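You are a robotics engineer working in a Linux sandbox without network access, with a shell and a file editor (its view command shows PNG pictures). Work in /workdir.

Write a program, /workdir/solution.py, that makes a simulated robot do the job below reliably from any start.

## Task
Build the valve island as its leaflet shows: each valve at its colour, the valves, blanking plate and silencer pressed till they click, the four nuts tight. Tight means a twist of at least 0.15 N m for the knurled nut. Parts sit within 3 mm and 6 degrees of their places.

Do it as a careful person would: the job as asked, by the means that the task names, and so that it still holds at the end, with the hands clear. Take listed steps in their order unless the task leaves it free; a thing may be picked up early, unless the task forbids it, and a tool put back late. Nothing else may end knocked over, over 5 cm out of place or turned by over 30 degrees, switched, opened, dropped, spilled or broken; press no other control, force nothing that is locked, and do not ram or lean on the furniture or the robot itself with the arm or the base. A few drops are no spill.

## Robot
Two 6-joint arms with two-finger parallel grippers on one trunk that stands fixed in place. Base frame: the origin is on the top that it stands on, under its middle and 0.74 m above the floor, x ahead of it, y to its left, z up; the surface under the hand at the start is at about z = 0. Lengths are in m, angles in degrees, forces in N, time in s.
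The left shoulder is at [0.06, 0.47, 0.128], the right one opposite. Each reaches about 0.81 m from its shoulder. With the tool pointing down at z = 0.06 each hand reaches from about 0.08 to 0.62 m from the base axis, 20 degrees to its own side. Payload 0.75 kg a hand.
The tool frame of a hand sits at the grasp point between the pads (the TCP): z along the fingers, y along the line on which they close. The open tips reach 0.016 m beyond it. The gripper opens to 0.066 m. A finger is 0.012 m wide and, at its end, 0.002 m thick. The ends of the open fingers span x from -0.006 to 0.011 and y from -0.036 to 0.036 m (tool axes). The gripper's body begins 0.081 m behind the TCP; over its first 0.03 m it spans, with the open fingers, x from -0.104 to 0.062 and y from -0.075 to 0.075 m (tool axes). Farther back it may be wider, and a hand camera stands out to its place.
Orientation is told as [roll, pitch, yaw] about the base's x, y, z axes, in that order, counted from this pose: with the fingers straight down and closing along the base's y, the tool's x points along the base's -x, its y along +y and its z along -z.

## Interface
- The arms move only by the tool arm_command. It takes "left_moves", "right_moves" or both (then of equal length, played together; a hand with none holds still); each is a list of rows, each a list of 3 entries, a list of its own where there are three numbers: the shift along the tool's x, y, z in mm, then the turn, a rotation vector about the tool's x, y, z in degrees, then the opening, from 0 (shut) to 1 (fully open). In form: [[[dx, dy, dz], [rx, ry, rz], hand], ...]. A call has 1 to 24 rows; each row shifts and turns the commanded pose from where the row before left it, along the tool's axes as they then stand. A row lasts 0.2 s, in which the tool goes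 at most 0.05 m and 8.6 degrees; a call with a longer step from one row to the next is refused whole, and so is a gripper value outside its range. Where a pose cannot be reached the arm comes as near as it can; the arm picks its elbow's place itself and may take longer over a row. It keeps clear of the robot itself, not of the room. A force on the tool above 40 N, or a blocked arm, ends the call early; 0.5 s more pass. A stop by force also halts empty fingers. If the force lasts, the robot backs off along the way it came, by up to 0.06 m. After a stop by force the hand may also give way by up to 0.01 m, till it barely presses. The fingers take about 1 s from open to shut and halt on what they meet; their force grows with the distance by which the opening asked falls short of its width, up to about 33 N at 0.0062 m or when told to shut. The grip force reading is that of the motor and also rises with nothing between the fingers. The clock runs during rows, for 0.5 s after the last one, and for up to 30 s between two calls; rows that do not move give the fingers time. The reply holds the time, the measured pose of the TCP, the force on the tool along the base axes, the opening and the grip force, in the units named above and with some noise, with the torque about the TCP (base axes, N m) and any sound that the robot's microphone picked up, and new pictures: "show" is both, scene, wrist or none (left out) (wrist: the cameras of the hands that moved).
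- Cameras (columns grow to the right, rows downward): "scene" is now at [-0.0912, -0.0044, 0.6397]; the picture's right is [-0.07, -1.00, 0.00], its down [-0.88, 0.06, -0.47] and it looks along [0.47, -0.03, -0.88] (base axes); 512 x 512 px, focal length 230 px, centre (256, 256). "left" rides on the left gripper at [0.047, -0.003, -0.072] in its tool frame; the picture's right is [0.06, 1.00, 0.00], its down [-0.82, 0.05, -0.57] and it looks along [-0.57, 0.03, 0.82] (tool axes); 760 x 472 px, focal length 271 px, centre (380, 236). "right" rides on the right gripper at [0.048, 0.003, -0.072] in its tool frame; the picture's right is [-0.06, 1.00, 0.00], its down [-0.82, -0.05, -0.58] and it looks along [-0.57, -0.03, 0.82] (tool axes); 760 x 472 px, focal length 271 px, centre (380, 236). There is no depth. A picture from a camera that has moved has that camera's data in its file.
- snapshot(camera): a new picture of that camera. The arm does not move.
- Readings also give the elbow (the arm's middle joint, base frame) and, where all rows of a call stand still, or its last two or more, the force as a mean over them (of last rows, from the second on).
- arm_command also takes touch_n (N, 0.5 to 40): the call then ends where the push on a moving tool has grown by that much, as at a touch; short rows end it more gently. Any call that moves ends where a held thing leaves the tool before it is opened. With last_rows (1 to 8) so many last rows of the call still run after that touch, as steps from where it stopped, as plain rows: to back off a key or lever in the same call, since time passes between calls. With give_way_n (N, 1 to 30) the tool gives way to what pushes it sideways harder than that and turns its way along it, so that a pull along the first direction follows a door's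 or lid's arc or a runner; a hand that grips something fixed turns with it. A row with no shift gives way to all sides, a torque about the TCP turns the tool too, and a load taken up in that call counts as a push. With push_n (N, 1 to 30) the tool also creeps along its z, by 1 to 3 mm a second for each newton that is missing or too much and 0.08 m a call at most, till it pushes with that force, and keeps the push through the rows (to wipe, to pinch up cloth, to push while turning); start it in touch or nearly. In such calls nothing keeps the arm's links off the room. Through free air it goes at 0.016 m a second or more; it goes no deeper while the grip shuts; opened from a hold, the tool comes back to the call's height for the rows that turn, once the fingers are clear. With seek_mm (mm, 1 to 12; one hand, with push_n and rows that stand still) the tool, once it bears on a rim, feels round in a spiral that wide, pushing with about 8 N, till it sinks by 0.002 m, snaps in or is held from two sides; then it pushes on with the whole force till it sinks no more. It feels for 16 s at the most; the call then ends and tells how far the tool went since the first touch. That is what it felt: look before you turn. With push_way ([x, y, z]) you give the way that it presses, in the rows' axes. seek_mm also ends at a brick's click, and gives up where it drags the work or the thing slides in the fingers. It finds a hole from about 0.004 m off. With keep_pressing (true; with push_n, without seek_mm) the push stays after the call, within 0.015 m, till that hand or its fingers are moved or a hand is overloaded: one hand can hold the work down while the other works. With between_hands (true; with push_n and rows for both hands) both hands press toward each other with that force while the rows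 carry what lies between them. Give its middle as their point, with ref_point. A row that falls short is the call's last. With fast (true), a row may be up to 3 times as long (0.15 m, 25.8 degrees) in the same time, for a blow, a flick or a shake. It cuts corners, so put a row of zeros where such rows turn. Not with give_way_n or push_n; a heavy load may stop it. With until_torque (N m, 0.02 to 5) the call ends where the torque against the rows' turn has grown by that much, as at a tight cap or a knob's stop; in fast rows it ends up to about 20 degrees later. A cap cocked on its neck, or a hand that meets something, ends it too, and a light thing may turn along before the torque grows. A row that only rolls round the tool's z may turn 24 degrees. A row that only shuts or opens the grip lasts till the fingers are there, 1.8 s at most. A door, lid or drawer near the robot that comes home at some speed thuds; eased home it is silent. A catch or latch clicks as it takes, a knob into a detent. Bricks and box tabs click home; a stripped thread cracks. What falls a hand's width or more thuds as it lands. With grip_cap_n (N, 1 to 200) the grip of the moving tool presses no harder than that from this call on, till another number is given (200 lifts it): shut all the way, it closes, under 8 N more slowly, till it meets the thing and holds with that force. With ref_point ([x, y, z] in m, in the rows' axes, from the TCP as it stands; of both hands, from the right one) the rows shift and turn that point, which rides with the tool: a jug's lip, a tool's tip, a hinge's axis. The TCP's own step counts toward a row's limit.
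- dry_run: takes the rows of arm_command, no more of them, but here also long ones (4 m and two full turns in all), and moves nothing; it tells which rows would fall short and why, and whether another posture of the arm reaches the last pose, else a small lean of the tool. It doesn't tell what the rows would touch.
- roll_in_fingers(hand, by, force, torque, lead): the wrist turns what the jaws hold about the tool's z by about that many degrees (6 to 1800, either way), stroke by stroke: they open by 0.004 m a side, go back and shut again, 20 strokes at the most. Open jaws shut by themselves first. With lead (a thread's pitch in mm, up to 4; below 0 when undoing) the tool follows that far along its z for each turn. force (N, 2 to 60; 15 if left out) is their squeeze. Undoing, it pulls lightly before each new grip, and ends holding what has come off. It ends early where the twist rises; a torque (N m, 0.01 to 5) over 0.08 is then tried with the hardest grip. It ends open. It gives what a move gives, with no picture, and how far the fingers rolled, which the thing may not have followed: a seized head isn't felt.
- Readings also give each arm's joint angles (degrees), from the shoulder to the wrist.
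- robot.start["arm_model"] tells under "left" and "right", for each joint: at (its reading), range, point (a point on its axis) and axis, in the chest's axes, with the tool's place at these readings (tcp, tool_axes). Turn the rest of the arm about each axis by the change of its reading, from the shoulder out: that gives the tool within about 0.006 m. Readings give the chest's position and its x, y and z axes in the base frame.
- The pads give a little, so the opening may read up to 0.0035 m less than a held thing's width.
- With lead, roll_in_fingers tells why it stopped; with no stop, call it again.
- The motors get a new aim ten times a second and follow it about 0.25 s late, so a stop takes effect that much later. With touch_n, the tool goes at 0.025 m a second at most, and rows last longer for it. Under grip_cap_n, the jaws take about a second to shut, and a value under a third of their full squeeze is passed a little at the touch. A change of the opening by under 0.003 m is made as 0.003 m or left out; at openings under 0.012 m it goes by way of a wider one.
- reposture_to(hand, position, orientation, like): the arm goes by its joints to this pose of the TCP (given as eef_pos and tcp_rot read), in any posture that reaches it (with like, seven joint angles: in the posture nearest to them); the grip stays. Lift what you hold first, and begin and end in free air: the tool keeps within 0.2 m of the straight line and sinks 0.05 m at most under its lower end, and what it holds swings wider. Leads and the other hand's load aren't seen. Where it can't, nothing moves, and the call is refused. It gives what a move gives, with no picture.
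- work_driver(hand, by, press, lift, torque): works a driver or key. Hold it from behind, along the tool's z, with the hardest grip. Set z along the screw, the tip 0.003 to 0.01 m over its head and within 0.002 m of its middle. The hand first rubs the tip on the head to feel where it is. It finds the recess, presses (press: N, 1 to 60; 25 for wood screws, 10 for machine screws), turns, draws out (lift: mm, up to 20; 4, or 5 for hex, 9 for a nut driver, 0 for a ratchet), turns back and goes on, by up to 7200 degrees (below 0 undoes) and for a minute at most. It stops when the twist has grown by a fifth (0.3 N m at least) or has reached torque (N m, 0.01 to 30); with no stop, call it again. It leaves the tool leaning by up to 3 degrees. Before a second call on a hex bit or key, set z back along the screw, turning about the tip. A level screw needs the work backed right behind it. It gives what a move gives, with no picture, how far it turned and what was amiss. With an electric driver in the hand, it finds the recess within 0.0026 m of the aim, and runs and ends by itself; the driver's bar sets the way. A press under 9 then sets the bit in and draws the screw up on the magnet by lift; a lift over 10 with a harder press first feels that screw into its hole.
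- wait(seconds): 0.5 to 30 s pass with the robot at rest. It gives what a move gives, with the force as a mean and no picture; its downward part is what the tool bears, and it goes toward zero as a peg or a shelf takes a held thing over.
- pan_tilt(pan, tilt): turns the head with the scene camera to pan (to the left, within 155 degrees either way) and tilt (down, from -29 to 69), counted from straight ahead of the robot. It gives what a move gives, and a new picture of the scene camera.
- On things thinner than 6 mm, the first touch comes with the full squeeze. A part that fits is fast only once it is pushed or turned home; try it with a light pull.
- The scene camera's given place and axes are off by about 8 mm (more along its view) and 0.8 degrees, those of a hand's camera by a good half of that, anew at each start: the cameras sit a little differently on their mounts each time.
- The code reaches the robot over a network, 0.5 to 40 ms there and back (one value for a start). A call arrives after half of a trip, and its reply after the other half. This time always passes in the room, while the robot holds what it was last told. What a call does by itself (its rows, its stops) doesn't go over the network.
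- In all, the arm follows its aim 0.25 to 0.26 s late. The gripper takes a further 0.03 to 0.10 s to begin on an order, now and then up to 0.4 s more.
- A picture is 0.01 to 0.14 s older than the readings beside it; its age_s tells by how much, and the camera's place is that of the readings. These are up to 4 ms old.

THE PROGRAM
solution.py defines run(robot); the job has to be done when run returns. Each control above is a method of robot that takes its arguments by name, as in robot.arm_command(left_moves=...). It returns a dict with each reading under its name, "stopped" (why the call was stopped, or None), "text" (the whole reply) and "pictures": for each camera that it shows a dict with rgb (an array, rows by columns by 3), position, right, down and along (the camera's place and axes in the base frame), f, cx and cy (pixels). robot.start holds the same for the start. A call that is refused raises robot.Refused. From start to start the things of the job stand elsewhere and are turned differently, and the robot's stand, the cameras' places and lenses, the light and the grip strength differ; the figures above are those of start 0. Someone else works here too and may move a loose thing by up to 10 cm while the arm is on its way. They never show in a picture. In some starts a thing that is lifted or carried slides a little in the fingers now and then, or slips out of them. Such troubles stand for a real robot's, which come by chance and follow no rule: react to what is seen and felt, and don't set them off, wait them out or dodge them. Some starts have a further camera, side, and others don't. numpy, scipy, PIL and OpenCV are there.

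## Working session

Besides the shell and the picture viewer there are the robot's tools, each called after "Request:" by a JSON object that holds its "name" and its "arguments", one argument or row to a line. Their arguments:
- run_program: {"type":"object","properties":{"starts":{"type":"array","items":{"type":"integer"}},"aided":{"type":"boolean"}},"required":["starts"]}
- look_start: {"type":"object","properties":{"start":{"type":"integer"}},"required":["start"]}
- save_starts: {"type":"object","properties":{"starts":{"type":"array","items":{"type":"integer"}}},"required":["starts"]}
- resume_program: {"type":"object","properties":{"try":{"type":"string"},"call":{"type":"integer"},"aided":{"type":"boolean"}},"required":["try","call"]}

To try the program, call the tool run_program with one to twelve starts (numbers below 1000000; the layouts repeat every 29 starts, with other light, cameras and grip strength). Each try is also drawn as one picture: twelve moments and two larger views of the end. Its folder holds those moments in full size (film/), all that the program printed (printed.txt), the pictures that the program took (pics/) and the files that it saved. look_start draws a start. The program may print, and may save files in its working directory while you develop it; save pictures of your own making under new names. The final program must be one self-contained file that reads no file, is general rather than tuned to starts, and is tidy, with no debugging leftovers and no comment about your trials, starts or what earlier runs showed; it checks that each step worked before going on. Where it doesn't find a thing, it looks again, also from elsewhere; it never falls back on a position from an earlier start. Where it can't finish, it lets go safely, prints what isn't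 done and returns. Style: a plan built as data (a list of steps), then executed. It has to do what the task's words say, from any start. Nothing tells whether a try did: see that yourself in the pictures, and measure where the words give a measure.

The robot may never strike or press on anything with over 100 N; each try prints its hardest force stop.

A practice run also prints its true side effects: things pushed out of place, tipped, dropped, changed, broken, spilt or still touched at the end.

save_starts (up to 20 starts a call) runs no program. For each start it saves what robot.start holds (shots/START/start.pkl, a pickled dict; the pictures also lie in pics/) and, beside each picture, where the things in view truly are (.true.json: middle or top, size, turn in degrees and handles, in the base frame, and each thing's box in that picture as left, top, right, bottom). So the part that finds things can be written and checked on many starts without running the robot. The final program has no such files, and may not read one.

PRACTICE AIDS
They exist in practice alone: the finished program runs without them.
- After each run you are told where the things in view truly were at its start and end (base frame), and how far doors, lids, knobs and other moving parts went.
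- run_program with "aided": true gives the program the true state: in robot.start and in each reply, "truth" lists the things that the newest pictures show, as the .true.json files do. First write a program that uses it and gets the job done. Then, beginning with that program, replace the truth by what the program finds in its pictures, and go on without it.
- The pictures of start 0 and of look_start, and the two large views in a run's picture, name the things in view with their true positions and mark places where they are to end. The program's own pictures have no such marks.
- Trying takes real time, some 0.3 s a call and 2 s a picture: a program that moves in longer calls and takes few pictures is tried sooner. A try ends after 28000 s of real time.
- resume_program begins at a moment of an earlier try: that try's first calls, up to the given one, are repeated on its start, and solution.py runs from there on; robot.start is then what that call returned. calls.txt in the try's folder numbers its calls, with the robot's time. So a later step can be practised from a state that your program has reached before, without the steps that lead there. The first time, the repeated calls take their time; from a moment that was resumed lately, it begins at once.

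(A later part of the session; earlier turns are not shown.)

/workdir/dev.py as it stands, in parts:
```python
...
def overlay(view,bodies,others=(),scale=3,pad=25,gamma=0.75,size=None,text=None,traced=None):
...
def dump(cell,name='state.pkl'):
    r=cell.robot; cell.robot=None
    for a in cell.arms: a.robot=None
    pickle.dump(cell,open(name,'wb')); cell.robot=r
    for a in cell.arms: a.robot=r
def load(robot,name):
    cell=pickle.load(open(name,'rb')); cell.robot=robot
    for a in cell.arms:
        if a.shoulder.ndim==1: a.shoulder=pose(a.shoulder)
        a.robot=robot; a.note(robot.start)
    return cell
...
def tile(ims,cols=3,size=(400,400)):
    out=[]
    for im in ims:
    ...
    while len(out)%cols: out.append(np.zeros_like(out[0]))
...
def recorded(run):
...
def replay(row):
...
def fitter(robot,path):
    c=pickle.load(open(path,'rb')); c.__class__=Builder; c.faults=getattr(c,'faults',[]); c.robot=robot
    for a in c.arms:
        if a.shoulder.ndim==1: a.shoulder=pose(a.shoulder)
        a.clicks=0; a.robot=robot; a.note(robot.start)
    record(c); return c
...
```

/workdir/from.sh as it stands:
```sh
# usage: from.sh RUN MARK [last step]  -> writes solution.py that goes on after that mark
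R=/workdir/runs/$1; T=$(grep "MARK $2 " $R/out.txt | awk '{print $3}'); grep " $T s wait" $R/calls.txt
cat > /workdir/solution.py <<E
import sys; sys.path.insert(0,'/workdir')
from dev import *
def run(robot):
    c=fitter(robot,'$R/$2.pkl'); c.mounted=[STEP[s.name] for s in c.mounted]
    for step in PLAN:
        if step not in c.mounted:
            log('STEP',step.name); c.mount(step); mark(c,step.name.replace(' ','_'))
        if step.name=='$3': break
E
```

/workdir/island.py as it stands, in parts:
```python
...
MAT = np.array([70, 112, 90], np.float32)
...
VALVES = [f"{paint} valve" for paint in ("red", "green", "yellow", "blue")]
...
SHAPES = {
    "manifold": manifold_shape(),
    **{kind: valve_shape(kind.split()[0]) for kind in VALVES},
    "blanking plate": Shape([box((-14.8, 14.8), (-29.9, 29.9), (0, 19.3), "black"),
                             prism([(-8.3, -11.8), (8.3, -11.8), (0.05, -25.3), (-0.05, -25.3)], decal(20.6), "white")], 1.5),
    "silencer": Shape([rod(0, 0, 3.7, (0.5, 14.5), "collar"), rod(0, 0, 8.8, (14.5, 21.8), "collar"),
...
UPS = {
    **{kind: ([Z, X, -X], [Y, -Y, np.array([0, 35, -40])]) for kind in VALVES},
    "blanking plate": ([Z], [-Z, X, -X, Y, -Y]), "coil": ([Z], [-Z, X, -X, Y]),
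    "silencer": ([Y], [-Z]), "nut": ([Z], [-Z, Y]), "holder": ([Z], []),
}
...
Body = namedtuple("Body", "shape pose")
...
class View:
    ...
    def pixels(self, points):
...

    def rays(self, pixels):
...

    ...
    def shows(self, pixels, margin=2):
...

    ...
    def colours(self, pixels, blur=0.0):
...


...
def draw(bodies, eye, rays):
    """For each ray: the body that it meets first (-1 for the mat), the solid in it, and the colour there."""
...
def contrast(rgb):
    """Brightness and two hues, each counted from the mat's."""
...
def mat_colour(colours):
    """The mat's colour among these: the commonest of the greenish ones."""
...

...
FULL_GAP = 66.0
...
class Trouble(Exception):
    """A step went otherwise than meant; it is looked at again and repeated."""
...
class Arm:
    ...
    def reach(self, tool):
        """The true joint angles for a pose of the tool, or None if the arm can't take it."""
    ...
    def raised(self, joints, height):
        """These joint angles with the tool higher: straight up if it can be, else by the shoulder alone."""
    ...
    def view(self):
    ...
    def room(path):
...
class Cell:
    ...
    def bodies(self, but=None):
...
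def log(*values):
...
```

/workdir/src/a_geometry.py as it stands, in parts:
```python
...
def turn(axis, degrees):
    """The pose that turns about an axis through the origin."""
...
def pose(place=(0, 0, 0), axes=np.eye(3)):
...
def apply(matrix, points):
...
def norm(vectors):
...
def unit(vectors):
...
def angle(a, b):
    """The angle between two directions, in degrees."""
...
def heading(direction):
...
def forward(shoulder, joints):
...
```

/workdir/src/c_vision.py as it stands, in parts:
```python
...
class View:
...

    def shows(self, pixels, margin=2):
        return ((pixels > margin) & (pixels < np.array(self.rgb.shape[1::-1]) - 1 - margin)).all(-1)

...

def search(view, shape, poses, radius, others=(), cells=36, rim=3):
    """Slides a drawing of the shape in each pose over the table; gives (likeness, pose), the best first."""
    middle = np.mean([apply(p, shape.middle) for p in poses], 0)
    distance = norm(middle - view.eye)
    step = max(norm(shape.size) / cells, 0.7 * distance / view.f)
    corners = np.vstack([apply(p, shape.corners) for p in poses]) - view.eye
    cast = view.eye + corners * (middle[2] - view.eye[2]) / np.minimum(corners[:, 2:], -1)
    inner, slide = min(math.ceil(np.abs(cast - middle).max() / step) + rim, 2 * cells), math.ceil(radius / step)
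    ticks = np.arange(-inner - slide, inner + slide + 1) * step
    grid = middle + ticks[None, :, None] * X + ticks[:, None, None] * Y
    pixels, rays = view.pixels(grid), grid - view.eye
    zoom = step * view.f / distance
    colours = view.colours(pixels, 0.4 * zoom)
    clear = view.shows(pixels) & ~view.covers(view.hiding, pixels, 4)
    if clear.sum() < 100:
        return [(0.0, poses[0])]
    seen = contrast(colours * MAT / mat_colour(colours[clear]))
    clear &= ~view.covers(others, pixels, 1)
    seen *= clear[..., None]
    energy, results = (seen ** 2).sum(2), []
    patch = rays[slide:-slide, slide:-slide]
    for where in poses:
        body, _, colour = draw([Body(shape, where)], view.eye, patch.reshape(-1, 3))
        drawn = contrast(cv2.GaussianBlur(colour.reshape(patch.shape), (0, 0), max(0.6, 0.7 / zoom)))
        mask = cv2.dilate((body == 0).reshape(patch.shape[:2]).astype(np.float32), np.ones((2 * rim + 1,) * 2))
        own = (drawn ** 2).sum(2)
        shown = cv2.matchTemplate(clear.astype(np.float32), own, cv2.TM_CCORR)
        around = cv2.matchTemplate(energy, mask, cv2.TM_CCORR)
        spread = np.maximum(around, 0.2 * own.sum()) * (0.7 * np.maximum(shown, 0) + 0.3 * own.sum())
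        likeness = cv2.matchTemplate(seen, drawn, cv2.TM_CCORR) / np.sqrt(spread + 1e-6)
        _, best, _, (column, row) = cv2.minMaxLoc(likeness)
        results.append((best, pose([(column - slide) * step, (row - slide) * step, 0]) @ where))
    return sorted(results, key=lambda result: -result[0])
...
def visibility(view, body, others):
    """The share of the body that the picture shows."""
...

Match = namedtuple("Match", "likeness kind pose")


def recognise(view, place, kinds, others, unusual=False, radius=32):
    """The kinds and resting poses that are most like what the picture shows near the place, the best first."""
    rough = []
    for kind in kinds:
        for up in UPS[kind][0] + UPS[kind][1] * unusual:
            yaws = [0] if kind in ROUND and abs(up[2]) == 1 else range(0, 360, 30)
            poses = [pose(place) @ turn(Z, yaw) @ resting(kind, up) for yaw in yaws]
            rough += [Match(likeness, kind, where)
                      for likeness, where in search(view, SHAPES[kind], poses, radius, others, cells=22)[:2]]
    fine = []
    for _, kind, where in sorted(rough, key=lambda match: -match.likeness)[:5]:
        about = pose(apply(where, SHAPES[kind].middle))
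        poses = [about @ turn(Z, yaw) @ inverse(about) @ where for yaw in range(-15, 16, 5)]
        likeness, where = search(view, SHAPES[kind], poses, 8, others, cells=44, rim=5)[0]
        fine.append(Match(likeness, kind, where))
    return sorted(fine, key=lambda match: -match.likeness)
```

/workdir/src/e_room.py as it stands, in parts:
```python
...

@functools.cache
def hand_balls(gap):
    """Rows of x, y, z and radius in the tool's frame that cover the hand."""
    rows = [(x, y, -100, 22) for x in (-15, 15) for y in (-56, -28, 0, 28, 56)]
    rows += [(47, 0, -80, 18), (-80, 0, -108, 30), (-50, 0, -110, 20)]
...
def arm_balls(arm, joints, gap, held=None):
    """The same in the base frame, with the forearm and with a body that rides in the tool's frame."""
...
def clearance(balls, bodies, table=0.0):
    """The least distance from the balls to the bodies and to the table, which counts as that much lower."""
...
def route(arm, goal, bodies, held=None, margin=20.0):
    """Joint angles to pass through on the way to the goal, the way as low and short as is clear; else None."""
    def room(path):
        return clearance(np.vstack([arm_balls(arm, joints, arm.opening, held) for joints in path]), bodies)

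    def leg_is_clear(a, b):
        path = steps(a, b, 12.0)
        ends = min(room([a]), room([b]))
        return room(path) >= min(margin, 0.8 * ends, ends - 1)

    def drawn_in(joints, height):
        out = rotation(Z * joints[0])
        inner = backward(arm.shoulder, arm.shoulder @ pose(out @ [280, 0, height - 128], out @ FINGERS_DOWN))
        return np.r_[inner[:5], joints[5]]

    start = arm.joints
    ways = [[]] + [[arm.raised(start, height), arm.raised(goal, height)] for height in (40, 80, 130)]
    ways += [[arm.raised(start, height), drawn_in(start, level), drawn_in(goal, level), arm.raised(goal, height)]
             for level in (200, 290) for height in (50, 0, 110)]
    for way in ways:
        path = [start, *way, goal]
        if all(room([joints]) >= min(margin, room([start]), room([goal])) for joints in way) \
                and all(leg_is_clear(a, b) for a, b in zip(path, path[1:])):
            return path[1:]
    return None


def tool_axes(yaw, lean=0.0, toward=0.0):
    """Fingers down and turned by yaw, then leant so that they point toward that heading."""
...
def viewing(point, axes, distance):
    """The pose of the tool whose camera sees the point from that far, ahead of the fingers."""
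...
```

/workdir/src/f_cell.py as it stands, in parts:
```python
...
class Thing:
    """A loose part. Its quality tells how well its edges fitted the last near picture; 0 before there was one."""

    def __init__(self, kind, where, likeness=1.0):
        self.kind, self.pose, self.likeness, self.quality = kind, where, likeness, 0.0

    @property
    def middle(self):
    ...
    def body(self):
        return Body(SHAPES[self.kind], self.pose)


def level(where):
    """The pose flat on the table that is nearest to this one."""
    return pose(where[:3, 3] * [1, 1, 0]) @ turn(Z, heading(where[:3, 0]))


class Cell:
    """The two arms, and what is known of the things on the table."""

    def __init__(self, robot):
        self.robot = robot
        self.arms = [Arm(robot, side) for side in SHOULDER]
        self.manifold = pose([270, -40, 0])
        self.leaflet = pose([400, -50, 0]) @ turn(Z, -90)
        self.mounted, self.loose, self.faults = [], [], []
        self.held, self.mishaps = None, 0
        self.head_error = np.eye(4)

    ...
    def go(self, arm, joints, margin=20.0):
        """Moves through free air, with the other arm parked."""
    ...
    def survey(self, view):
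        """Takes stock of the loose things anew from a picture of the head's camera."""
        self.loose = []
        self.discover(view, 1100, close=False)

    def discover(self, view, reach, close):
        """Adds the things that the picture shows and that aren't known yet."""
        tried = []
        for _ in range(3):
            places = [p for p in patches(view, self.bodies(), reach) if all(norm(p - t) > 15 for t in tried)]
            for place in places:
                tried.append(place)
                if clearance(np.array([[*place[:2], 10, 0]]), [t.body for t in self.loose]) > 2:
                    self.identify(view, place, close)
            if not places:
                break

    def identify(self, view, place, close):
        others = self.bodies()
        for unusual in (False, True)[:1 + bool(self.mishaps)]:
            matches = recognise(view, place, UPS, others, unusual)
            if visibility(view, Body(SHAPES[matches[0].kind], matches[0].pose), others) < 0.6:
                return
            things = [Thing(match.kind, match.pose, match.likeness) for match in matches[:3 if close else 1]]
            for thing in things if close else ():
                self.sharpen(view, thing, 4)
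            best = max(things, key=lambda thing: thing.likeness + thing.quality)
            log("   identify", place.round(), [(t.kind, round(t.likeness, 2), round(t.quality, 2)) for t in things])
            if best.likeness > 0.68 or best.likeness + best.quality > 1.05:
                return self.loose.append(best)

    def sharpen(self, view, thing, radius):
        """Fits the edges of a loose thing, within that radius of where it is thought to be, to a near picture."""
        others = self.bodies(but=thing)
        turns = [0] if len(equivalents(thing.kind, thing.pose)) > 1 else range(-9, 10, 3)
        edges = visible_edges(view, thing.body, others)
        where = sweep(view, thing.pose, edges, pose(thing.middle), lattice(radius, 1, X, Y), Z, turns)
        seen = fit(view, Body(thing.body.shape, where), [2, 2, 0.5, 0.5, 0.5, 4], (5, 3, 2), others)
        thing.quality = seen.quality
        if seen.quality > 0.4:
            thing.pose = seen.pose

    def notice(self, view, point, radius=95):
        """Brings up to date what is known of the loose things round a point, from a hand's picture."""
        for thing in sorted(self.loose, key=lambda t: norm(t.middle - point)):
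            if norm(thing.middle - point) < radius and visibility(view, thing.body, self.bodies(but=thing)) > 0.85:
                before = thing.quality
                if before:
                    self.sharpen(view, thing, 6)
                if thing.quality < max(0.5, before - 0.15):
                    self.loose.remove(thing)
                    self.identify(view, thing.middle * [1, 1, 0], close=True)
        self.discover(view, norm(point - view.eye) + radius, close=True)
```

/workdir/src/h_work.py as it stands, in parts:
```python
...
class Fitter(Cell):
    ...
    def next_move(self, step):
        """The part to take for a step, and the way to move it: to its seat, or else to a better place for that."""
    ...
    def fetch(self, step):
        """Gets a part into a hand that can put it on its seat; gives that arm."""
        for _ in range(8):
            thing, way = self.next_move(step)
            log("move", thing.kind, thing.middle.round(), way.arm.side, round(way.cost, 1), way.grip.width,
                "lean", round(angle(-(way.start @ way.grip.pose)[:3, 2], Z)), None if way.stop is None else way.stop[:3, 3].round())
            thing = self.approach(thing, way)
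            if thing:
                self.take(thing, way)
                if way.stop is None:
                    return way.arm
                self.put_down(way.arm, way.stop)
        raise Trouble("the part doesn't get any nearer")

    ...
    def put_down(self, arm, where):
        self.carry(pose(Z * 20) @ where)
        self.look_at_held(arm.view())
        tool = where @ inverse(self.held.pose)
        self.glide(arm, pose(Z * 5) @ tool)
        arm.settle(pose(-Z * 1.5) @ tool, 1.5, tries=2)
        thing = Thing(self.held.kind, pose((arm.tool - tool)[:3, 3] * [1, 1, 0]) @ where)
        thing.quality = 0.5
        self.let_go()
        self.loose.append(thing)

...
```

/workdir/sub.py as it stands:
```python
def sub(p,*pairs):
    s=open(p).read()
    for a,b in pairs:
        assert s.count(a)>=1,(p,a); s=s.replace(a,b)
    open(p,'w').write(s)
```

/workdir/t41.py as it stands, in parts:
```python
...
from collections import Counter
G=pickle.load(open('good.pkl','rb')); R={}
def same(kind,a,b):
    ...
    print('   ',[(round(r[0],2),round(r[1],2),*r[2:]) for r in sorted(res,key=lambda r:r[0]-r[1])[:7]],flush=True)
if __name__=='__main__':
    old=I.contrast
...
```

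```bash
cd /workdir && cat > t44.py <<'E'
from dev import *
C=pickle.load(open('cands0.pkl','rb'))+pickle.load(open('cands1.pkl','rb')); R={}; D=[]
for run,i,j,kind,H in C:
    if run not in R: R[run]=recorded('runs/'+run)
    c,v=replay(R[run][i]); t=c.loose.pop(j); others=c.bodies(); rows=[]
    for k,p,q,ok in H:
        b=Body(SHAPES[k],p); px=v.pixels(apply(p,b.shape.corners)); step=v.f/norm(apply(p,b.shape.middle)-v.eye)
        lo,hi=px.min(0)-12*step,px.max(0)+12*step
        grid=np.stack(np.meshgrid(np.arange(lo[0],hi[0],step),np.arange(lo[1],hi[1],step)),-1)
        met,solid,col=draw([b,*others,*v.hiding],v.eye,v.rays(grid).reshape(-1,3))
        met=met.reshape(grid.shape[:2]); col=col.reshape(*grid.shape[:2],3); shown=v.shows(grid)
        seen=v.colours(grid,.7); seen=contrast(seen*MAT/mat_colour(seen[shown&(met<0)]))
        inside=shown&(met==0); rim=shown&(met<0)&(cv2.dilate(inside.astype(np.uint8),np.ones((9,9)))>0)
        rows.append((k,q,ok,seen[inside],contrast(col)[inside],seen[rim]))
    D.append((run,i,kind,rows))
pickle.dump(D,open('feat.pkl','wb'))
E
time python t44.py; cat > t45.py <<'E'
from dev import *
D=pickle.load(open('feat.pkl','rb'))
def matlike(s,sh=.07,sb=.7):
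    shade=np.minimum(s[:,0],0)
    hue=s[:,1:]-np.clip(s[:,1:],.25*shade[:,None],0)
    return np.exp(-.5*((hue**2).sum(1)/sh**2+(s[:,0]/np.where(s[:,0]>0,.35,sb))**2))
def paintlike(s,d,k=.75,sh=.12,gr=.3,sb=.6):
    e=d[:,1:]*k; w=sh+gr*norm(e)
    return np.exp(-.5*(((s[:,1:]-e)**2).sum(1)/w**2+((s[:,0]-d[:,0])/sb)**2))
def report(tag,f):
    res=[]
    for run,i,kind,rows in D:
        sc=[f(*r) for r in rows]; good=max([s for s,r in zip(sc,rows) if r[2]],default=-9); bad=max([(s,r[0]) for s,r in zip(sc,rows) if not r[2]],default=(-9,''))
        res.append((good,bad[0],kind,bad[1],run[-2:],i))
    a=np.array([r[:2] for r in res]); mar=a[:,0]-a[:,1]
    print(tag,len(a),'wrong',(mar<0).sum(),'margin',np.percentile(mar,[2,5,10,25,50]),'true',np.percentile(a[:,0],[0,2,10,50]),'false',np.percentile(a[:,1],[50,90,100]))
    print('    ',[(round(float(r[0]),2),round(float(r[1]),2),*r[2:]) for r in sorted(res,key=lambda r:r[0]-r[1])[:6]])
if __name__=='__main__':
    report('quality',lambda k,q,ok,s,d,rim:q)
    def ncc(s,d,rim,w):
        w=np.array([w,1,1]); return (s*d*w*w).sum()/np.sqrt((((s*w)**2).sum()+((rim*w)**2).sum())*((d*w)**2).sum())
    for w in (.2,.35,.5):
        report(f'ncc{w}',lambda k,q,ok,s,d,rim:ncc(s,d,rim,w))
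        report(f'ncc{w}+q',lambda k,q,ok,s,d,rim:ncc(s,d,rim,w)+.5*q)
    gain=lambda s,d:(paintlike(s,d)-matlike(s))
    report('mean',lambda k,q,ok,s,d,rim:gain(s,d).mean())
    report('mean+rim',lambda k,q,ok,s,d,rim:gain(s,d).mean()+matlike(rim).mean())
    report('mean+rim+q',lambda k,q,ok,s,d,rim:gain(s,d).mean()+matlike(rim).mean()+q)
    report('logsum',lambda k,q,ok,s,d,rim:np.log(max(gain(s,d).sum(),1)))
    report('logsum+q',lambda k,q,ok,s,d,rim:np.log(max(gain(s,d).sum(),1))+q)
E
python t45.py
```

```text
quality 191 wrong 34 margin [-0.08 -0.03 -0.01  0.01  0.06] true [0.53 0.62 0.69 0.82] false [0.7  0.89 0.99]
     [(0.61, 0.81, 'yellow valve', 'nut', '36', 30), (0.79, 0.9, 'coil', 'coil', '34', 42), (0.78, 0.89, 'coil', 'coil', '23', 51), (0.79, 0.88, 'coil', 'coil', '31', 31), (0.8, 0.88, 'coil', 'coil', '36', 46), (0.85, 0.93, 'coil', 'coil', '23', 46)]
ncc0.2 191 wrong 25 margin [-0.07 -0.02 -0.    0.01  0.03] true [0.17 0.36 0.48 0.81] false [0.74 0.85 0.95]
     [(0.54, 0.73, 'yellow valve', 'silencer', '36', 55), (0.51, 0.68, 'green valve', 'silencer', '36', 27), (0.62, 0.79, 'holder', 'coil', '23', 42), (0.66, 0.74, 'nut', 'silencer', '36', 39), (0.64, 0.71, 'blue valve', 'silencer', '36', 29), (0.64, 0.71, 'green valve', 'silencer', '36', 55)]
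ncc0.2+q 191 wrong 5 margin [-0.    0.01  0.02  0.05  0.13] true [0.52 0.77 0.89 1.19] false [1.02 1.22 1.34]
     [(0.83, 0.85, 'coil', 'coil', '36', 46), (1.33, 1.34, 'coil', 'coil', '34', 42), (0.81, 0.82, 'coil', 'coil', '34', 49), (0.87, 0.87, 'coil', 'coil', '23', 51), (1.21, 1.21, 'coil', 'coil', '23', 46), (0.98, 0.98, 'coil', 'coil', '34', 22)]
ncc0.35 191 wrong 20 margin [-0.1  -0.03 -0.    0.01  0.02] true [0.35 0.52 0.59 0.8 ] false [0.73 0.83 0.91]
     [(0.67, 0.8, 'holder', 'coil', '23', 42), (0.61, 0.73, 'yellow valve', 'silencer', '36', 55), (0.35, 0.47, 'silencer', 'blanking plate', '36', 44), (0.6, 0.7, 'green valve', 'silencer', '36', 55), (0.65, 0.75, 'nut', 'silencer', '36', 39), (0.64, 0.72, 'blue valve', 'silencer', '36', 29)]
ncc0.35+q 191 wrong 10 margin [-0.02 -0.    0.01  0.04  0.12] true [0.7  0.91 1.01 1.19] false [1.04 1.21 1.33]
     [(0.95, 0.99, 'coil', 'coil', '34', 49), (0.96, 0.99, 'coil', 'coil', '36', 46), (1.05, 1.07, 'coil', 'coil', '31', 23), (1.01, 1.03, 'coil', 'coil', '23', 51), (0.72, 0.74, 'coil', 'coil', '36', 45), (1.22, 1.24, 'coil', 'coil', '23', 46)]
ncc0.5 191 wrong 27 margin [-0.1  -0.05 -0.01  0.01  0.03] true [0.23 0.56 0.66 0.79] false [0.74 0.82 0.9 ]
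     [(0.23, 0.54, 'silencer', 'blanking plate', '36', 44), (0.57, 0.69, 'green valve', 'silencer', '36', 55), (0.65, 0.76, 'nut', 'silencer', '36', 39), (0.63, 0.73, 'coil', 'coil', '34', 49), (0.64, 0.74, 'coil', 'coil', '42', 39), (0.71, 0.8, 'holder', 'coil', '23', 42)]
ncc0.5+q 191 wrong 12 margin [-0.03 -0.02  0.    0.03  0.12] true [0.58 0.9  1.05 1.2 ] false [1.05 1.24 1.33]
     [(0.58, 0.65, 'silencer', 'blanking plate', '36', 44), (1.03, 1.07, 'coil', 'coil', '34', 49), (1.07, 1.1, 'coil', 'coil', '36', 46), (0.86, 0.89, 'coil', 'coil', '36', 45), (1.22, 1.26, 'coil', 'coil', '23', 46), (1.12, 1.16, 'coil', 'coil', '31', 23)]
mean 191 wrong 29 margin [-0.33 -0.18 -0.03  0.01  0.04] true [0.06 0.17 0.29 0.56] false [0.48 0.75 0.85]
     [(0.36, 0.78, 'green valve', 'silencer', '36', 55), (0.43, 0.82, 'green valve', 'silencer', '42', 53), (0.3, 0.67, 'green valve', 'silencer', '36', 27), (0.35, 0.72, 'red valve', 'silencer', '34', 33), (0.52, 0.85, 'blue valve', 'silencer', '34', 25), (0.34, 0.61, 'yellow valve', 'silencer', '36', 55)]
mean+rim 191 wrong 21 margin [-0.1  -0.03 -0.    0.02  0.06] true [0.65 0.78 0.98 1.25] false [1.14 1.41 1.69]
     [(0.79, 1.03, 'yellow valve', 'silencer', '31', 29), (0.93, 1.06, 'yellow valve', 'silencer', '36', 55), (0.97, 1.08, 'nut', 'nut', '23', 29), (0.8, 0.9, 'coil', 'coil', '34', 49), (0.73, 0.82, 'coil', 'coil', '42', 39), (1.01, 1.09, 'coil', 'coil', '34', 41)]
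mean+rim+q 191 wrong 8 margin [-0.07  0.01  0.03  0.09  0.18] true [1.34 1.47 1.78 2.05] false [1.79 2.2  2.56]
     [(1.53, 1.62, 'coil', 'coil', '23', 51), (2.48, 2.56, 'coil', 'coil', '34', 42), (1.8, 1.87, 'coil', 'coil', '31', 31), (2.07, 2.14, 'coil', 'coil', '36', 46), (2.27, 2.34, 'coil', 'coil', '23', 46), (2.19, 2.23, 'coil', 'coil', '36', 24)]
logsum 191 wrong 6 margin [-0.03  0.02  0.02  0.05  0.13] true [4.54 5.13 5.63 6.7 ] false [6.48 7.59 8.38]
     [(5.14, 5.45, 'coil', 'coil', '34', 49), (6.07, 6.2, 'coil', 'coil', '34', 41), (6.12, 6.23, 'coil', 'coil', '34', 22), (5.78, 5.83, 'silencer', 'yellow valve', '31', 33), (5.95, 5.97, 'nut', 'nut', '36', 59), (5.63, 5.64, 'coil', 'coil', '34', 22)]
logsum+q 191 wrong 6 margin [-0.05  0.01  0.04  0.11  0.28] true [5.44 5.94 6.53 7.51] false [7.22 8.32 9.19]
     [(8.6, 8.68, 'coil', 'coil', '34', 42), (8.2, 8.27, 'coil', 'coil', '23', 46), (6.91, 6.97, 'coil', 'coil', '23', 51), (8.66, 8.71, 'coil', 'coil', '36', 46), (7.36, 7.41, 'coil', 'coil', '31', 31), (7.68, 7.71, 'coil', 'coil', '36', 24)]
real	0m51.166s
user	0m50.346s
sys	0m0.744s
```

```bash
cd /workdir && sed -i 's/rows.append((k,q,ok,seen\[inside\],contrast(col)\[inside\],seen\[rim\]))/rows.append((k,q,ok,seen[inside],contrast(col)[inside],dict(solid=solid.reshape(met.shape)[inside],up=p[2,:3].round(),rim=seen[rim],hole=np.array([s.paint=="hole" for s in b.shape.solids])[solid.reshape(met.shape)[inside]])))/' t44.py && python t44.py && cat > t46.py <<'E'
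from t45 import *
def usual(k,x): return any(norm(unit(u*1.)-x['up'])<.3 for u in UPS[k][0]) or (k=='silencer' and abs(x['up'][2])<.5)
def pl(s,d,x,k=.75,sh=.12,gr=.3,sb=.6,bright=1.2):
    e=d[:,1:]*k; w=sh+gr*norm(e); db=s[:,0]-d[:,0]
    return np.exp(-.5*(((s[:,1:]-e)**2).sum(1)/w**2+(db/np.where((db>0)&(d[:,0]>-1),bright,sb))**2))
def score(k,q,ok,s,d,x,wq=1,pen=.2,p=0,**kw):
    g=pl(s,d,x,**kw)-matlike(s); n=np.bincount(x['solid'])[x['solid']]
    w=(1+p/np.sqrt(n+10))
    return np.log(max((g*w).sum(),1))+wq*q-pen*(not usual(k,x))
for kw in (dict(pen=0),dict(),dict(bright=.6),dict(p=30),dict(p=100),dict(wq=.5),dict(wq=.5,p=30),dict(wq=1.5,p=30),dict(sh=.09),dict(sh=.16),dict(gr=.15),dict(k=.65)):
    report(str(kw),lambda *r:score(*r,**kw))
mean=[ (pl(r[3],r[4],r[5])-matlike(r[3])).mean() for _,_,_,rows in D for r in rows if r[2]]
print(np.percentile(mean,[0,1,5,50]))
E
python t46.py
```

```text
{'pen': 0} 191 wrong 7 margin [-0.05  0.01  0.03  0.1   0.26] true [5.76 6.12 6.55 7.56] false [7.32 8.42 9.22]
     [(8.64, 8.72, 'coil', 'coil', '34', 42), (8.22, 8.28, 'coil', 'coil', '23', 46), (8.69, 8.73, 'coil', 'coil', '36', 46), (6.96, 7.0, 'coil', 'coil', '23', 51), (7.37, 7.41, 'coil', 'coil', '31', 31), (7.7, 7.73, 'coil', 'coil', '36', 24)]
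{} 191 wrong 0 margin [0.11 0.13 0.17 0.24 0.36] true [5.76 6.12 6.55 7.56] false [7.18 8.35 9.22]
     [(6.16, 6.13, 'coil', 'coil', '36', 45), (6.35, 6.32, 'coil', 'coil', '34', 49), (7.16, 7.06, 'coil', 'coil', '34', 22), (8.87, 8.77, 'yellow valve', 'red valve', '31', 28), (8.12, 8.0, 'red valve', 'yellow valve', '34', 33), (9.34, 9.22, 'red valve', 'yellow valve', '36', 59)]
{'bright': 0.6} 191 wrong 0 margin [0.12 0.14 0.19 0.26 0.38] true [5.44 5.94 6.53 7.51] false [7.07 8.3  9.19]
     [(5.95, 5.87, 'coil', 'coil', '34', 49), (7.1, 7.0, 'coil', 'coil', '34', 22), (8.84, 8.73, 'yellow valve', 'red valve', '31', 28), (5.83, 5.72, 'coil', 'coil', '36', 45), (8.6, 8.48, 'coil', 'coil', '34', 42), (9.31, 9.19, 'red valve', 'yellow valve', '36', 59)]
{'p': 30} 191 wrong 0 margin [0.06 0.11 0.18 0.24 0.33] true [6.32 7.06 7.42 8.39] false [7.9  8.99 9.73]
     [(7.53, 7.52, 'nut', 'nut', '36', 59), (7.77, 7.75, 'nut', 'nut', '34', 30), (7.71, 7.66, 'nut', 'nut', '36', 40), (7.79, 7.73, 'nut', 'nut', '34', 36), (7.75, 7.69, 'nut', 'nut', '42', 26), (7.68, 7.62, 'nut', 'nut', '23', 28)]
{'p': 100} 191 wrong 7 margin [-0.01  0.05  0.15  0.24  0.34] true [7.01 7.94 8.24 9.19] false [ 8.7   9.71 10.39]
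     [(8.36, 8.42, 'nut', 'nut', '36', 59), (8.63, 8.68, 'nut', 'nut', '34', 30), (8.56, 8.59, 'nut', 'nut', '36', 40), (8.64, 8.66, 'nut', 'nut', '34', 36), (8.61, 8.62, 'nut', 'nut', '42', 26), (8.54, 8.55, 'nut', 'nut', '23', 28)]
{'wq': 0.5} 191 wrong 0 margin [0.11 0.13 0.16 0.23 0.3 ] true [5.31 5.74 6.11 7.18] false [6.78 7.96 8.78]
     [(5.82, 5.78, 'coil', 'coil', '36', 45), (5.95, 5.9, 'coil', 'coil', '34', 49), (6.67, 6.57, 'coil', 'coil', '34', 22), (7.15, 7.04, 'blanking plate', 'blanking plate', '31', 39), (8.59, 8.48, 'yellow valve', 'red valve', '31', 28), (7.18, 7.07, 'blanking plate', 'blanking plate', '36', 49)]
{'wq': 0.5, 'p': 30} 191 wrong 2 margin [0.04 0.08 0.14 0.21 0.28] true [5.87 6.66 6.98 8.01] false [7.53 8.58 9.29]
     [(7.15, 7.16, 'nut', 'nut', '36', 59), (6.87, 6.89, 'nut', 'yellow valve', '42', 23), (7.32, 7.29, 'nut', 'nut', '34', 30), (7.26, 7.22, 'nut', 'nut', '36', 40), (7.34, 7.3, 'nut', 'nut', '34', 36), (7.31, 7.27, 'nut', 'nut', '42', 26)]
{'wq': 1.5, 'p': 30} 191 wrong 0 margin [0.08 0.14 0.16 0.28 0.38] true [6.77 7.44 7.83 8.81] false [ 8.26  9.41 10.18]
     [(8.22, 8.2, 'nut', 'nut', '34', 30), (7.92, 7.89, 'nut', 'nut', '36', 59), (8.16, 8.1, 'nut', 'nut', '36', 40), (8.24, 8.16, 'nut', 'nut', '34', 36), (8.12, 8.04, 'nut', 'nut', '23', 28), (8.19, 8.1, 'nut', 'nut', '42', 26)]
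{'sh': 0.09} 191 wrong 1 margin [0.12 0.14 0.18 0.25 0.37] true [5.14 5.78 6.45 7.49] false [7.06 8.31 9.16]
     [(5.86, 5.87, 'coil', 'coil', '36', 45), (5.68, 5.63, 'coil', 'coil', '34', 49), (8.84, 8.74, 'yellow valve', 'red valve', '31', 28), (8.72, 8.6, 'yellow valve', 'red valve', '36', 30), (8.62, 8.49, 'coil', 'coil', '34', 42), (9.29, 9.16, 'red valve', 'yellow valve', '36', 59)]
{'sh': 0.16} 191 wrong 0 margin [0.1  0.12 0.16 0.24 0.34] true [6.05 6.28 6.63 7.67] false [7.29 8.48 9.28]
     [(6.79, 6.77, 'coil', 'coil', '34', 49), (7.52, 7.49, 'coil', 'coil', '34', 22), (6.47, 6.41, 'coil', 'coil', '36', 45), (8.9, 8.8, 'yellow valve', 'red valve', '31', 28), (8.23, 8.13, 'red valve', 'yellow valve', '34', 33), (8.26, 8.15, 'green valve', 'yellow valve', '36', 27)]
{'gr': 0.15} 191 wrong 1 margin [0.11 0.13 0.16 0.24 0.35] true [5.2  5.63 6.35 7.45] false [7.02 8.28 9.17]
     [(5.73, 5.77, 'coil', 'coil', '36', 45), (5.67, 5.67, 'coil', 'coil', '34', 49), (8.79, 8.71, 'yellow valve', 'green valve', '31', 28), (9.27, 9.17, 'red valve', 'yellow valve', '36', 59), (7.97, 7.87, 'red valve', 'yellow valve', '34', 33), (8.67, 8.56, 'yellow valve', 'red valve', '36', 30)]Traceback (most recent call last):
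  File "/workdir/t46.py", line 11, in <module>
    report(str(kw),lambda *r:score(*r,**kw))
    ~~~~~~^^^^^^^^^^^^^^^^^^^^^^^^^^^^^^^^^^
  File "/workdir/t45.py", line 13, in report
    sc=[f(*r) for r in rows]; good=max([s for s,r in zip(sc,rows) if r[2]],default=-9); bad=max([(s,r[0]) for s,r in zip(sc,rows) if not r[2]],default=(-9,''))
        ~^^^^
  File "/workdir/t46.py", line 11, in <lambda>
    report(str(kw),lambda *r:score(*r,**kw))
                             ~~~~~^^^^^^^^^
TypeError: score() got multiple values for argument 'k'
```

```bash
cd /workdir && python - <<'E'
from sub import sub
sub('src/c_vision.py',
('def search(view, shape, poses, radius, others=(), cells=36, rim=3):\n    """Slides a drawing of the shape in each pose over the table; gives (likeness, pose), the best first."""',
 'def search(view, shape, poses, radius, others=(), cells=36, rim=3, weights=(1, 1, 1)):\n    """Slides a drawing of the shape in each pose over the table; gives (likeness, pose), the best first."""'),
('seen = contrast(colours * MAT / mat_colour(colours[clear]))\n','seen = contrast(colours * MAT / mat_colour(colours[clear])) * np.float32(weights)\n'),
('max(0.6, 0.7 / zoom)))\n','max(0.6, 0.7 / zoom))) * np.float32(weights)\n'),
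('''Match = namedtuple''','''def evidence(view, body, others):
    """For each square millimetre of the body that shows: how much more like its paint it is than like the mat."""
    pixels = np.clip(view.pixels(apply(body.pose, body.shape.corners)), 0, view.rgb.shape[1::-1])
    step = view.f / norm(apply(body.pose, body.shape.middle) - view.eye)
    ticks = [np.arange(low - 12 * step, high + 12 * step, step) for low, high in zip(pixels.min(0), pixels.max(0))]
    grid = np.stack(np.meshgrid(*ticks), -1)
    met, _, paints = draw([body, *others, *view.hiding], view.eye, view.rays(grid).reshape(-1, 3))
    shown, colours = view.shows(grid).ravel(), view.colours(grid, 0.7).reshape(-1, 3)
    own, bare = shown & (met == 0), shown & (met < 0)
    if not own.any() or not bare.any():
        return np.zeros(1)
    seen, drawn = contrast(colours[own] * MAT / mat_colour(colours[bare])), contrast(paints[own])
    light, hue, paint_hue = seen[:, 0], seen[:, 1:], 0.75 * drawn[:, 1:]
    shadow_hue = np.clip(hue, 0.25 * np.minimum(light, 0)[:, None], 0)
    from_mat = (norm(hue - shadow_hue) / 0.07) ** 2 + (light / np.where(light > 0, 0.35, 0.7)) ** 2
    from_paint = (norm(hue - paint_hue) / (0.12 + 0.3 * norm(paint_hue))) ** 2 + ((light - drawn[:, 0]) / 0.6) ** 2
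    return np.exp(-from_paint / 2) - np.exp(-from_mat / 2)


Match = namedtuple'''),
('''def recognise(view, place, kinds, others, unusual=False, radius=32):
    """The kinds and resting poses that are most like what the picture shows near the place, the best first."""
    rough = []
    for kind in kinds:''','''def recognise(view, place, others, unusual):
    """The kinds and resting poses that are most like what the picture shows near the place, the best first."""
    rough, weights = [], (0.4 if view.hiding else 1, 1, 1)
    for kind in UPS:'''),
('search(view, SHAPES[kind], poses, radius, others, cells=22)[:2]]','search(view, SHAPES[kind], poses, 32, others, 22, 3, weights)[:2]]'),
('others, cells=44, rim=5)[0]','others, 44, 5, weights)[0]'),
)
sub('src/f_cell.py',
('''    def __init__(self, kind, where, likeness=1.0):
        self.kind, self.pose, self.likeness, self.quality = kind, where, likeness, 0.0
''','''    def __init__(self, kind, where, quality=0.0):
        self.kind, self.pose, self.quality = kind, where, quality
'''),
('''        return Body(SHAPES[self.kind], self.pose)

''','''        return Body(SHAPES[self.kind], self.pose)

    @property
    def lies_oddly(self):
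        usual = [abs(up[2]) for up in UPS[self.kind][0]] == [0]
        return abs(self.pose[2, 2]) > 0.5 if usual else all(angle(self.pose[2, :3], up) > 30 for up in UPS[self.kind][0])

    def lookalikes(self):
        """Things that take up nearly the same room."""
        if self.kind in VALVES:
            return [Thing(kind, self.pose) for kind in VALVES if kind != self.kind]
        flip = pose(Z * SHAPES[self.kind].size[2]) @ turn(Y, 180)
        turns = {"coil": [turn(Z, 90), turn(Z, 180), turn(Z, 270), flip], "nut": [flip],
                 "blanking plate": [turn(Z, 180), flip]}.get(self.kind, [])
        things = [Thing(self.kind, self.pose @ each) for each in turns]
        return [thing for thing in things if apply(thing.pose, thing.body.shape.corners)[:, 2].min() > -4]

'''),
('''        self.discover(view, 1100, close=False)

    def discover(self, view, reach, close):
        """Adds the things that the picture shows and that aren't known yet."""''','''        self.discover(view, 1100, self.spot)

    def discover(self, view, reach, examine):
        """Adds the things that the picture shows and that aren't known yet."""'''),
('self.identify(view, place, close)\n            if not','examine(view, place)\n            if not'),
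)
s=open('src/f_cell.py').read()
a=s.index('    def identify('); b=s.index('    def sharpen(')
s=s[:a]+'''    def spot(self, view, place):
        """Adds the thing at that place in a far picture."""
        others = self.bodies()
        for unusual in (False, True)[:1 + bool(self.mishaps)]:
            match = recognise(view, place, others, unusual)[0]
            thing = Thing(match.kind, match.pose)
            if match.likeness > 0.68 and visibility(view, thing.body, others) > 0.6:
                return self.loose.append(thing)

    def identify(self, view, place, guesses=()):
        """Adds the thing at that place in a near picture."""
        def weigh(thing):
            self.sharpen(view, thing, 10 if thing in guesses else 4)
            gain = evidence(view, thing.body, others)
            return math.log(max(gain.sum(), 1)) + thing.quality - 0.2 * thing.lies_oddly, gain.mean(), thing

        others = self.bodies()
        things = [Thing(match.kind, match.pose) for match in recognise(view, place, others, bool(self.mishaps))]
        things = [thing for thing in [*things, *guesses] if visibility(view, thing.body, others) > 0.6]
        if things:
            best = max(map(weigh, things), key=lambda result: result[0])
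            _, gain, thing = max([best, *map(weigh, best[2].lookalikes())], key=lambda result: result[0])
            log("   identify", place.round(), thing.kind, thing.middle.round(), round(gain, 2), round(thing.quality, 2))
            if thing.quality > 0.5 and gain > 0.12:
                self.loose.append(thing)

'''+s[b:]
open('src/f_cell.py','w').write(s)
sub('src/f_cell.py',
('self.identify(view, thing.middle * [1, 1, 0], close=True)','self.identify(view, thing.middle * [1, 1, 0], [thing])'),
('radius, close=True)','radius, self.identify)'))
sub('src/h_work.py',('''        thing = Thing(self.held.kind, pose((arm.tool - tool)[:3, 3] * [1, 1, 0]) @ where)
        thing.quality = 0.5
''','''        thing = Thing(self.held.kind, pose((arm.tool - tool)[:3, 3] * [1, 1, 0]) @ where, 0.5)
'''))
E
sh build.sh; cat > t47.py <<'E'
from dev import *
from t41 import same
G=pickle.load(open('good.pkl','rb')); R={}; part=int(sys.argv[1]); rng=np.random.default_rng(0); L=[]
I.log=lambda *a: L.append(a)
n=bad=0; gains=[]; t0=time.time()
for run,i,j,kind,d,where,q in G[part::4]:
    if q<.5: continue
    if run not in R: R[run]=recorded('runs/'+run)
    c,v=replay(R[run][i]); t=c.loose.pop(j); m=len(c.loose); L.clear()
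    c.identify(v,(apply(where,SHAPES[kind].middle)+rng.uniform(-8,8,3))*[1,1,0]); n+=1
    if len(c.loose)==m or c.loose[-1].kind!=kind or not same(kind,c.loose[-1].pose,where): bad+=1; print(kind,run[-2:],i,d,round(q,2),L)
    else: gains.append(L[-1][-2:])
print(n,bad,np.percentile(gains,[0,2,10,50],axis=0).T,(time.time()-t0)/n)
E
(python t47.py 2 > o1.txt & python t47.py 3 > o2.txt; wait); cat o1.txt o2.txt | sed 's/np.float..//g'
```

```text
coil 31 23 120 0.88 [('   identify', array([  95., -221.,    0.]), 'coil', array([  89., -225.,   14.]), (0.24), (0.82))]
coil 34 22 245 0.87 [('   identify', array([ 279., -328.,    0.]), 'coil', array([ 280., -323.,   15.]), (0.3), (0.51))]
nut 36 39 120 0.62 [('   identify', array([448., 234.,   0.]), 'yellow valve', array([470., 221.,  15.]), (0.49), (0.14))]
silencer 36 44 217 0.69 [('   identify', array([ 331., -417.,    0.]), 'blanking plate', array([ 325., -420.,   10.]), (-0.18), (0.22))]
72 4 [[0.18 0.21 0.31 0.58]
 [0.58 0.6  0.68 0.81]] 1.410014980369144
red valve 31 24 137 0.69 [('   identify', array([179., 226.,   0.]), 'red valve', array([146., 228.,  36.]), (0.19), (0.4))]
holder 34 22 238 0.65 [('   identify', array([ 382., -311.,    0.]), 'red valve', array([ 353., -356.,   36.]), (0.14), (0.23))]
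red valve 34 35 247 0.67 [('   identify', array([195., 370.,   0.]), 'silencer', array([152., 366.,   9.]), (0.41), (0.39))]
coil 34 49 225 0.82 [('   identify', array([ 316., -248.,    0.]), 'coil', array([ 325., -246.,   14.]), (0.06), (0.45))]
coil 36 45 126 0.69 [('   identify', array([ 218., -464.,    0.]), 'coil', array([ 217., -466.,   14.]), (0.11), (0.73))]
71 5 [[0.19 0.21 0.3  0.56]
 [0.57 0.63 0.68 0.81]] 1.4726791079615202
```

```bash
cd /workdir && cat > t48.py <<'E'
from dev import *
G=pickle.load(open('good.pkl','rb')); R={}; ims=[]
want=eval(sys.argv[1])
for run,i,j,kind,d,where,q in G:
    if (kind,run[-2:],i,d) in want:
        if run not in R: R[run]=recorded('runs/'+run)
        c,v=replay(R[run][i]); c.loose.pop(j); o=c.bodies()
        ms=recognise(v,apply(where,SHAPES[kind].middle)*[1,1,0],o,False)
        for t in [Thing(kind,where)]+[Thing(m.kind,m.pose) for m in ms[:4]]:
            c.sharpen(v,t,4); g=evidence(v,t.body,o)
            ims.append(overlay(v,[t.body],pad=30,size=(300,250),gamma=1,text=f'{t.kind} q{t.quality:.2f} g{g.mean():.2f} s{g.sum():.0f}'))
cv2.imwrite('v/a.png',tile(ims,5,(300,250)))
E
python t48.py "[('coil','31',23,120),('coil','34',22,245),('coil','36',45,126),('coil','34',49,225),('red valve','31',24,137),('red valve','34',35,247)]"
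```

```text
(no output)
```

View /workdir/v/a.png

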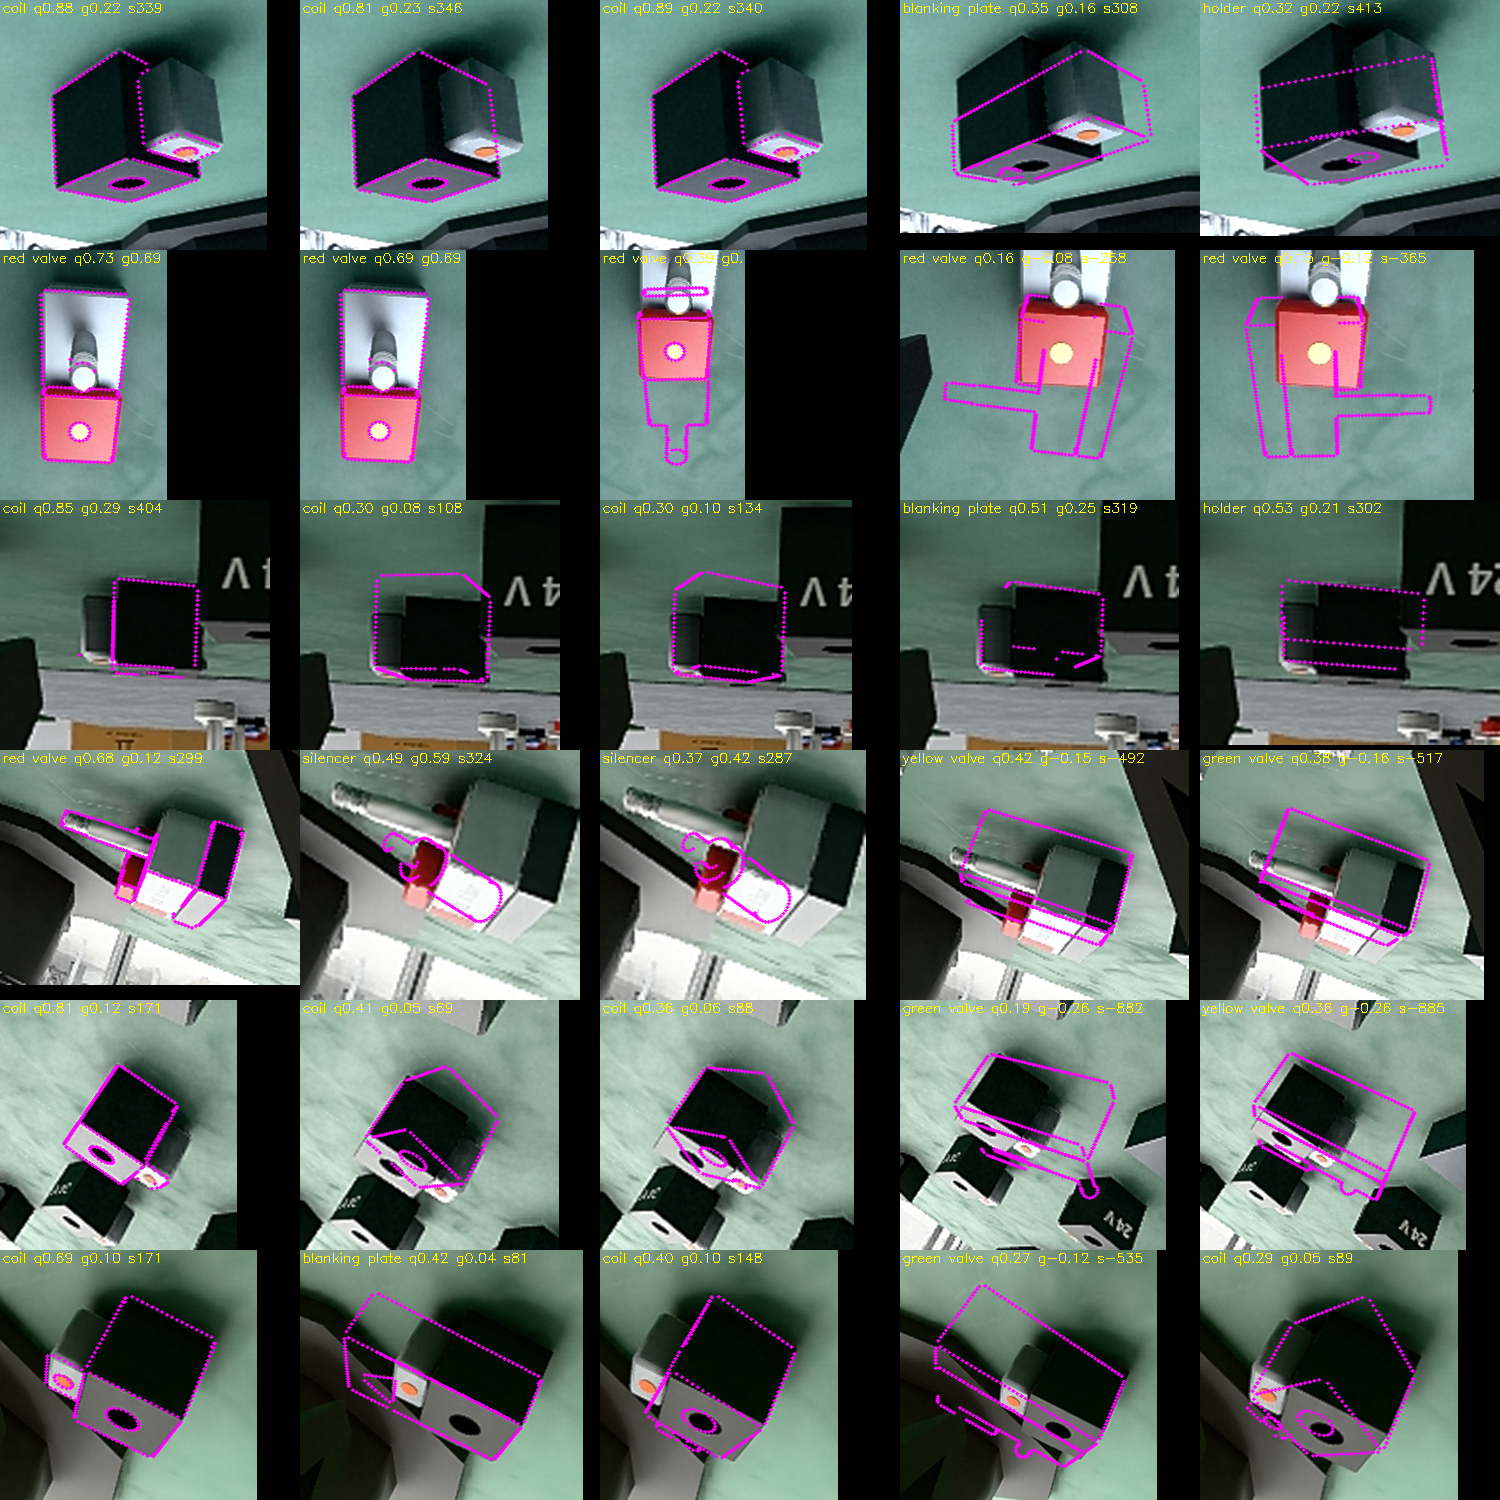

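```bash
cd /workdir && python - <<'E'
from sub import sub
s=open('src/f_cell.py').read()
a=s.index('    def identify('); b=s.index('    def sharpen(')
s=s[:a]+'''    def identify(self, view, place, guesses=()):
        """Adds the thing at that place in a near picture, if the picture looks down on it steeply enough."""
        def weigh(thing):
            self.sharpen(view, thing, 10 if thing in guesses else 4)
            gain = evidence(view, thing.body, others)
            sure = thing.quality > 0.48 and gain.mean() > 0.1
            return sure, math.log(max(gain.sum(), 1)) + thing.quality - 0.2 * thing.lies_oddly

        if not view.looks_down_on(place):
            return
        others = self.bodies()
        things = [Thing(match.kind, match.pose) for match in recognise(view, place, others, bool(self.mishaps))]
        weights = {thing: weigh(thing) for thing in [*things, *guesses] if visibility(view, thing.body, others) > 0.6}
        if weights:
            weights.update({thing: weigh(thing) for thing in max(weights, key=weights.get).lookalikes()})
            thing = max(weights, key=weights.get)
            log("   identify", place.round(), thing.kind, thing.middle.round(), np.round(weights[thing], 2), round(thing.quality, 2))
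            if weights[thing][0]:
                self.loose.append(thing)

'''+s[b:]
a=s.index('    def notice(')
s=s[:a]+'''    def notice(self, view, point, radius=95):
        """Brings up to date what is known of the loose things round a point, from a hand's picture."""
        for thing in sorted(self.loose, key=lambda t: norm(t.middle - point)):
            if norm(thing.middle - point) < radius and visibility(view, thing.body, self.bodies(but=thing)) > 0.8:
                before = thing.quality
                if before:
                    self.sharpen(view, thing, 6)
                if thing.quality < max(0.5, before - 0.2):
                    thing.quality = 0
                    if view.looks_down_on(thing.middle * [1, 1, 0]):
                        self.loose.remove(thing)
                        self.identify(view, thing.middle * [1, 1, 0], [thing])
        self.discover(view, 330, self.identify)

    def inspect(self, point, arms):
        """Looks at what lies round a point from as steeply above as one of these arms can, from a new side each time."""
        point, bodies, choices = point * [1, 1, 0], self.bodies(), []
        for arm, yaw, lean, distance in itertools.product(arms, range(0, 360, 30), (0, 15, 30, 45, 55), (205, 245)):
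            tool = viewing(point, tool_axes(yaw, lean, heading(point - arm.shoulder[:3, 3])), distance)
            joints, eye = arm.reach(tool), (tool @ arm.mount)[:3, 3]
            if joints is not None:
                stale = sum(norm(eye - earlier) < 45 and norm(point - aim) < 20 for earlier, aim in self.looks)
                cost = angle(eye - point, Z) + distance / 4 + 4 * norm(joints - arm.joints) + 25 * stale
                choices.append((cost, arm, joints, eye))
        for _, arm, joints, eye in sorted(choices, key=lambda choice: choice[0]):
            if clearance(arm_balls(arm, joints, FULL_GAP), bodies) > 25:
                self.looks.append((eye, point))
                arm.opening = FULL_GAP
                self.go(arm, joints)
                return self.notice(arm.view(), point)
        raise Trouble("no hand can look at the place")
'''
open('src/f_cell.py','w').write(s)
sub('src/f_cell.py',('self.mounted, self.loose, self.faults = [], [], []','self.mounted, self.loose, self.faults, self.looks = [], [], [], []'))
sub('src/c_vision.py',('''    def shows(self''','''    def looks_down_on(self, point):
        return angle(self.eye - point, Z) < 48

    def shows(self'''))
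sub('src/h_work.py',
('''        for _ in range(8):
            thing, way = self.next_move(step)
''','''        for _ in range(16):
            thing, way = self.next_move(step)
            if not thing.quality:
                self.inspect(thing.middle, [way.arm])
                continue
'''))
sub('src/e_room.py',
('''    ways = [[]] + [[arm.raised(start, height), arm.raised(goal, height)] for height in (40, 80, 130)]
''','''    far = norm((arm.tool - forward(arm.shoulder, goal))[:2, 3]) > 70
    lifts = [max(far * CRUISE - clearance(arm_balls(arm, end, arm.opening, held), []), 0) for end in (start, goal)]
    ways = [[arm.raised(end, lift + more) for end, lift in zip((start, goal), lifts) if lift + more]
            for more in (0, 40, 80, 130)]
'''),
('''

@functools.cache
def hand_balls''','''CRUISE = 90  # longer moves keep above this height, which no loose thing reaches


@functools.cache
def hand_balls'''))
sub('dev.py',("c.faults=getattr(c,'faults',[]);","c.faults=getattr(c,'faults',[]); c.looks=getattr(c,'looks',[]);"))
E
sh build.sh; sh from.sh 036_start23 yellow_coil; sed -i "s/    for step in PLAN:/    for t in c.loose: t.quality=0\n    for step in PLAN:/" solution.py
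```

```text
361 600.6 s wait
```

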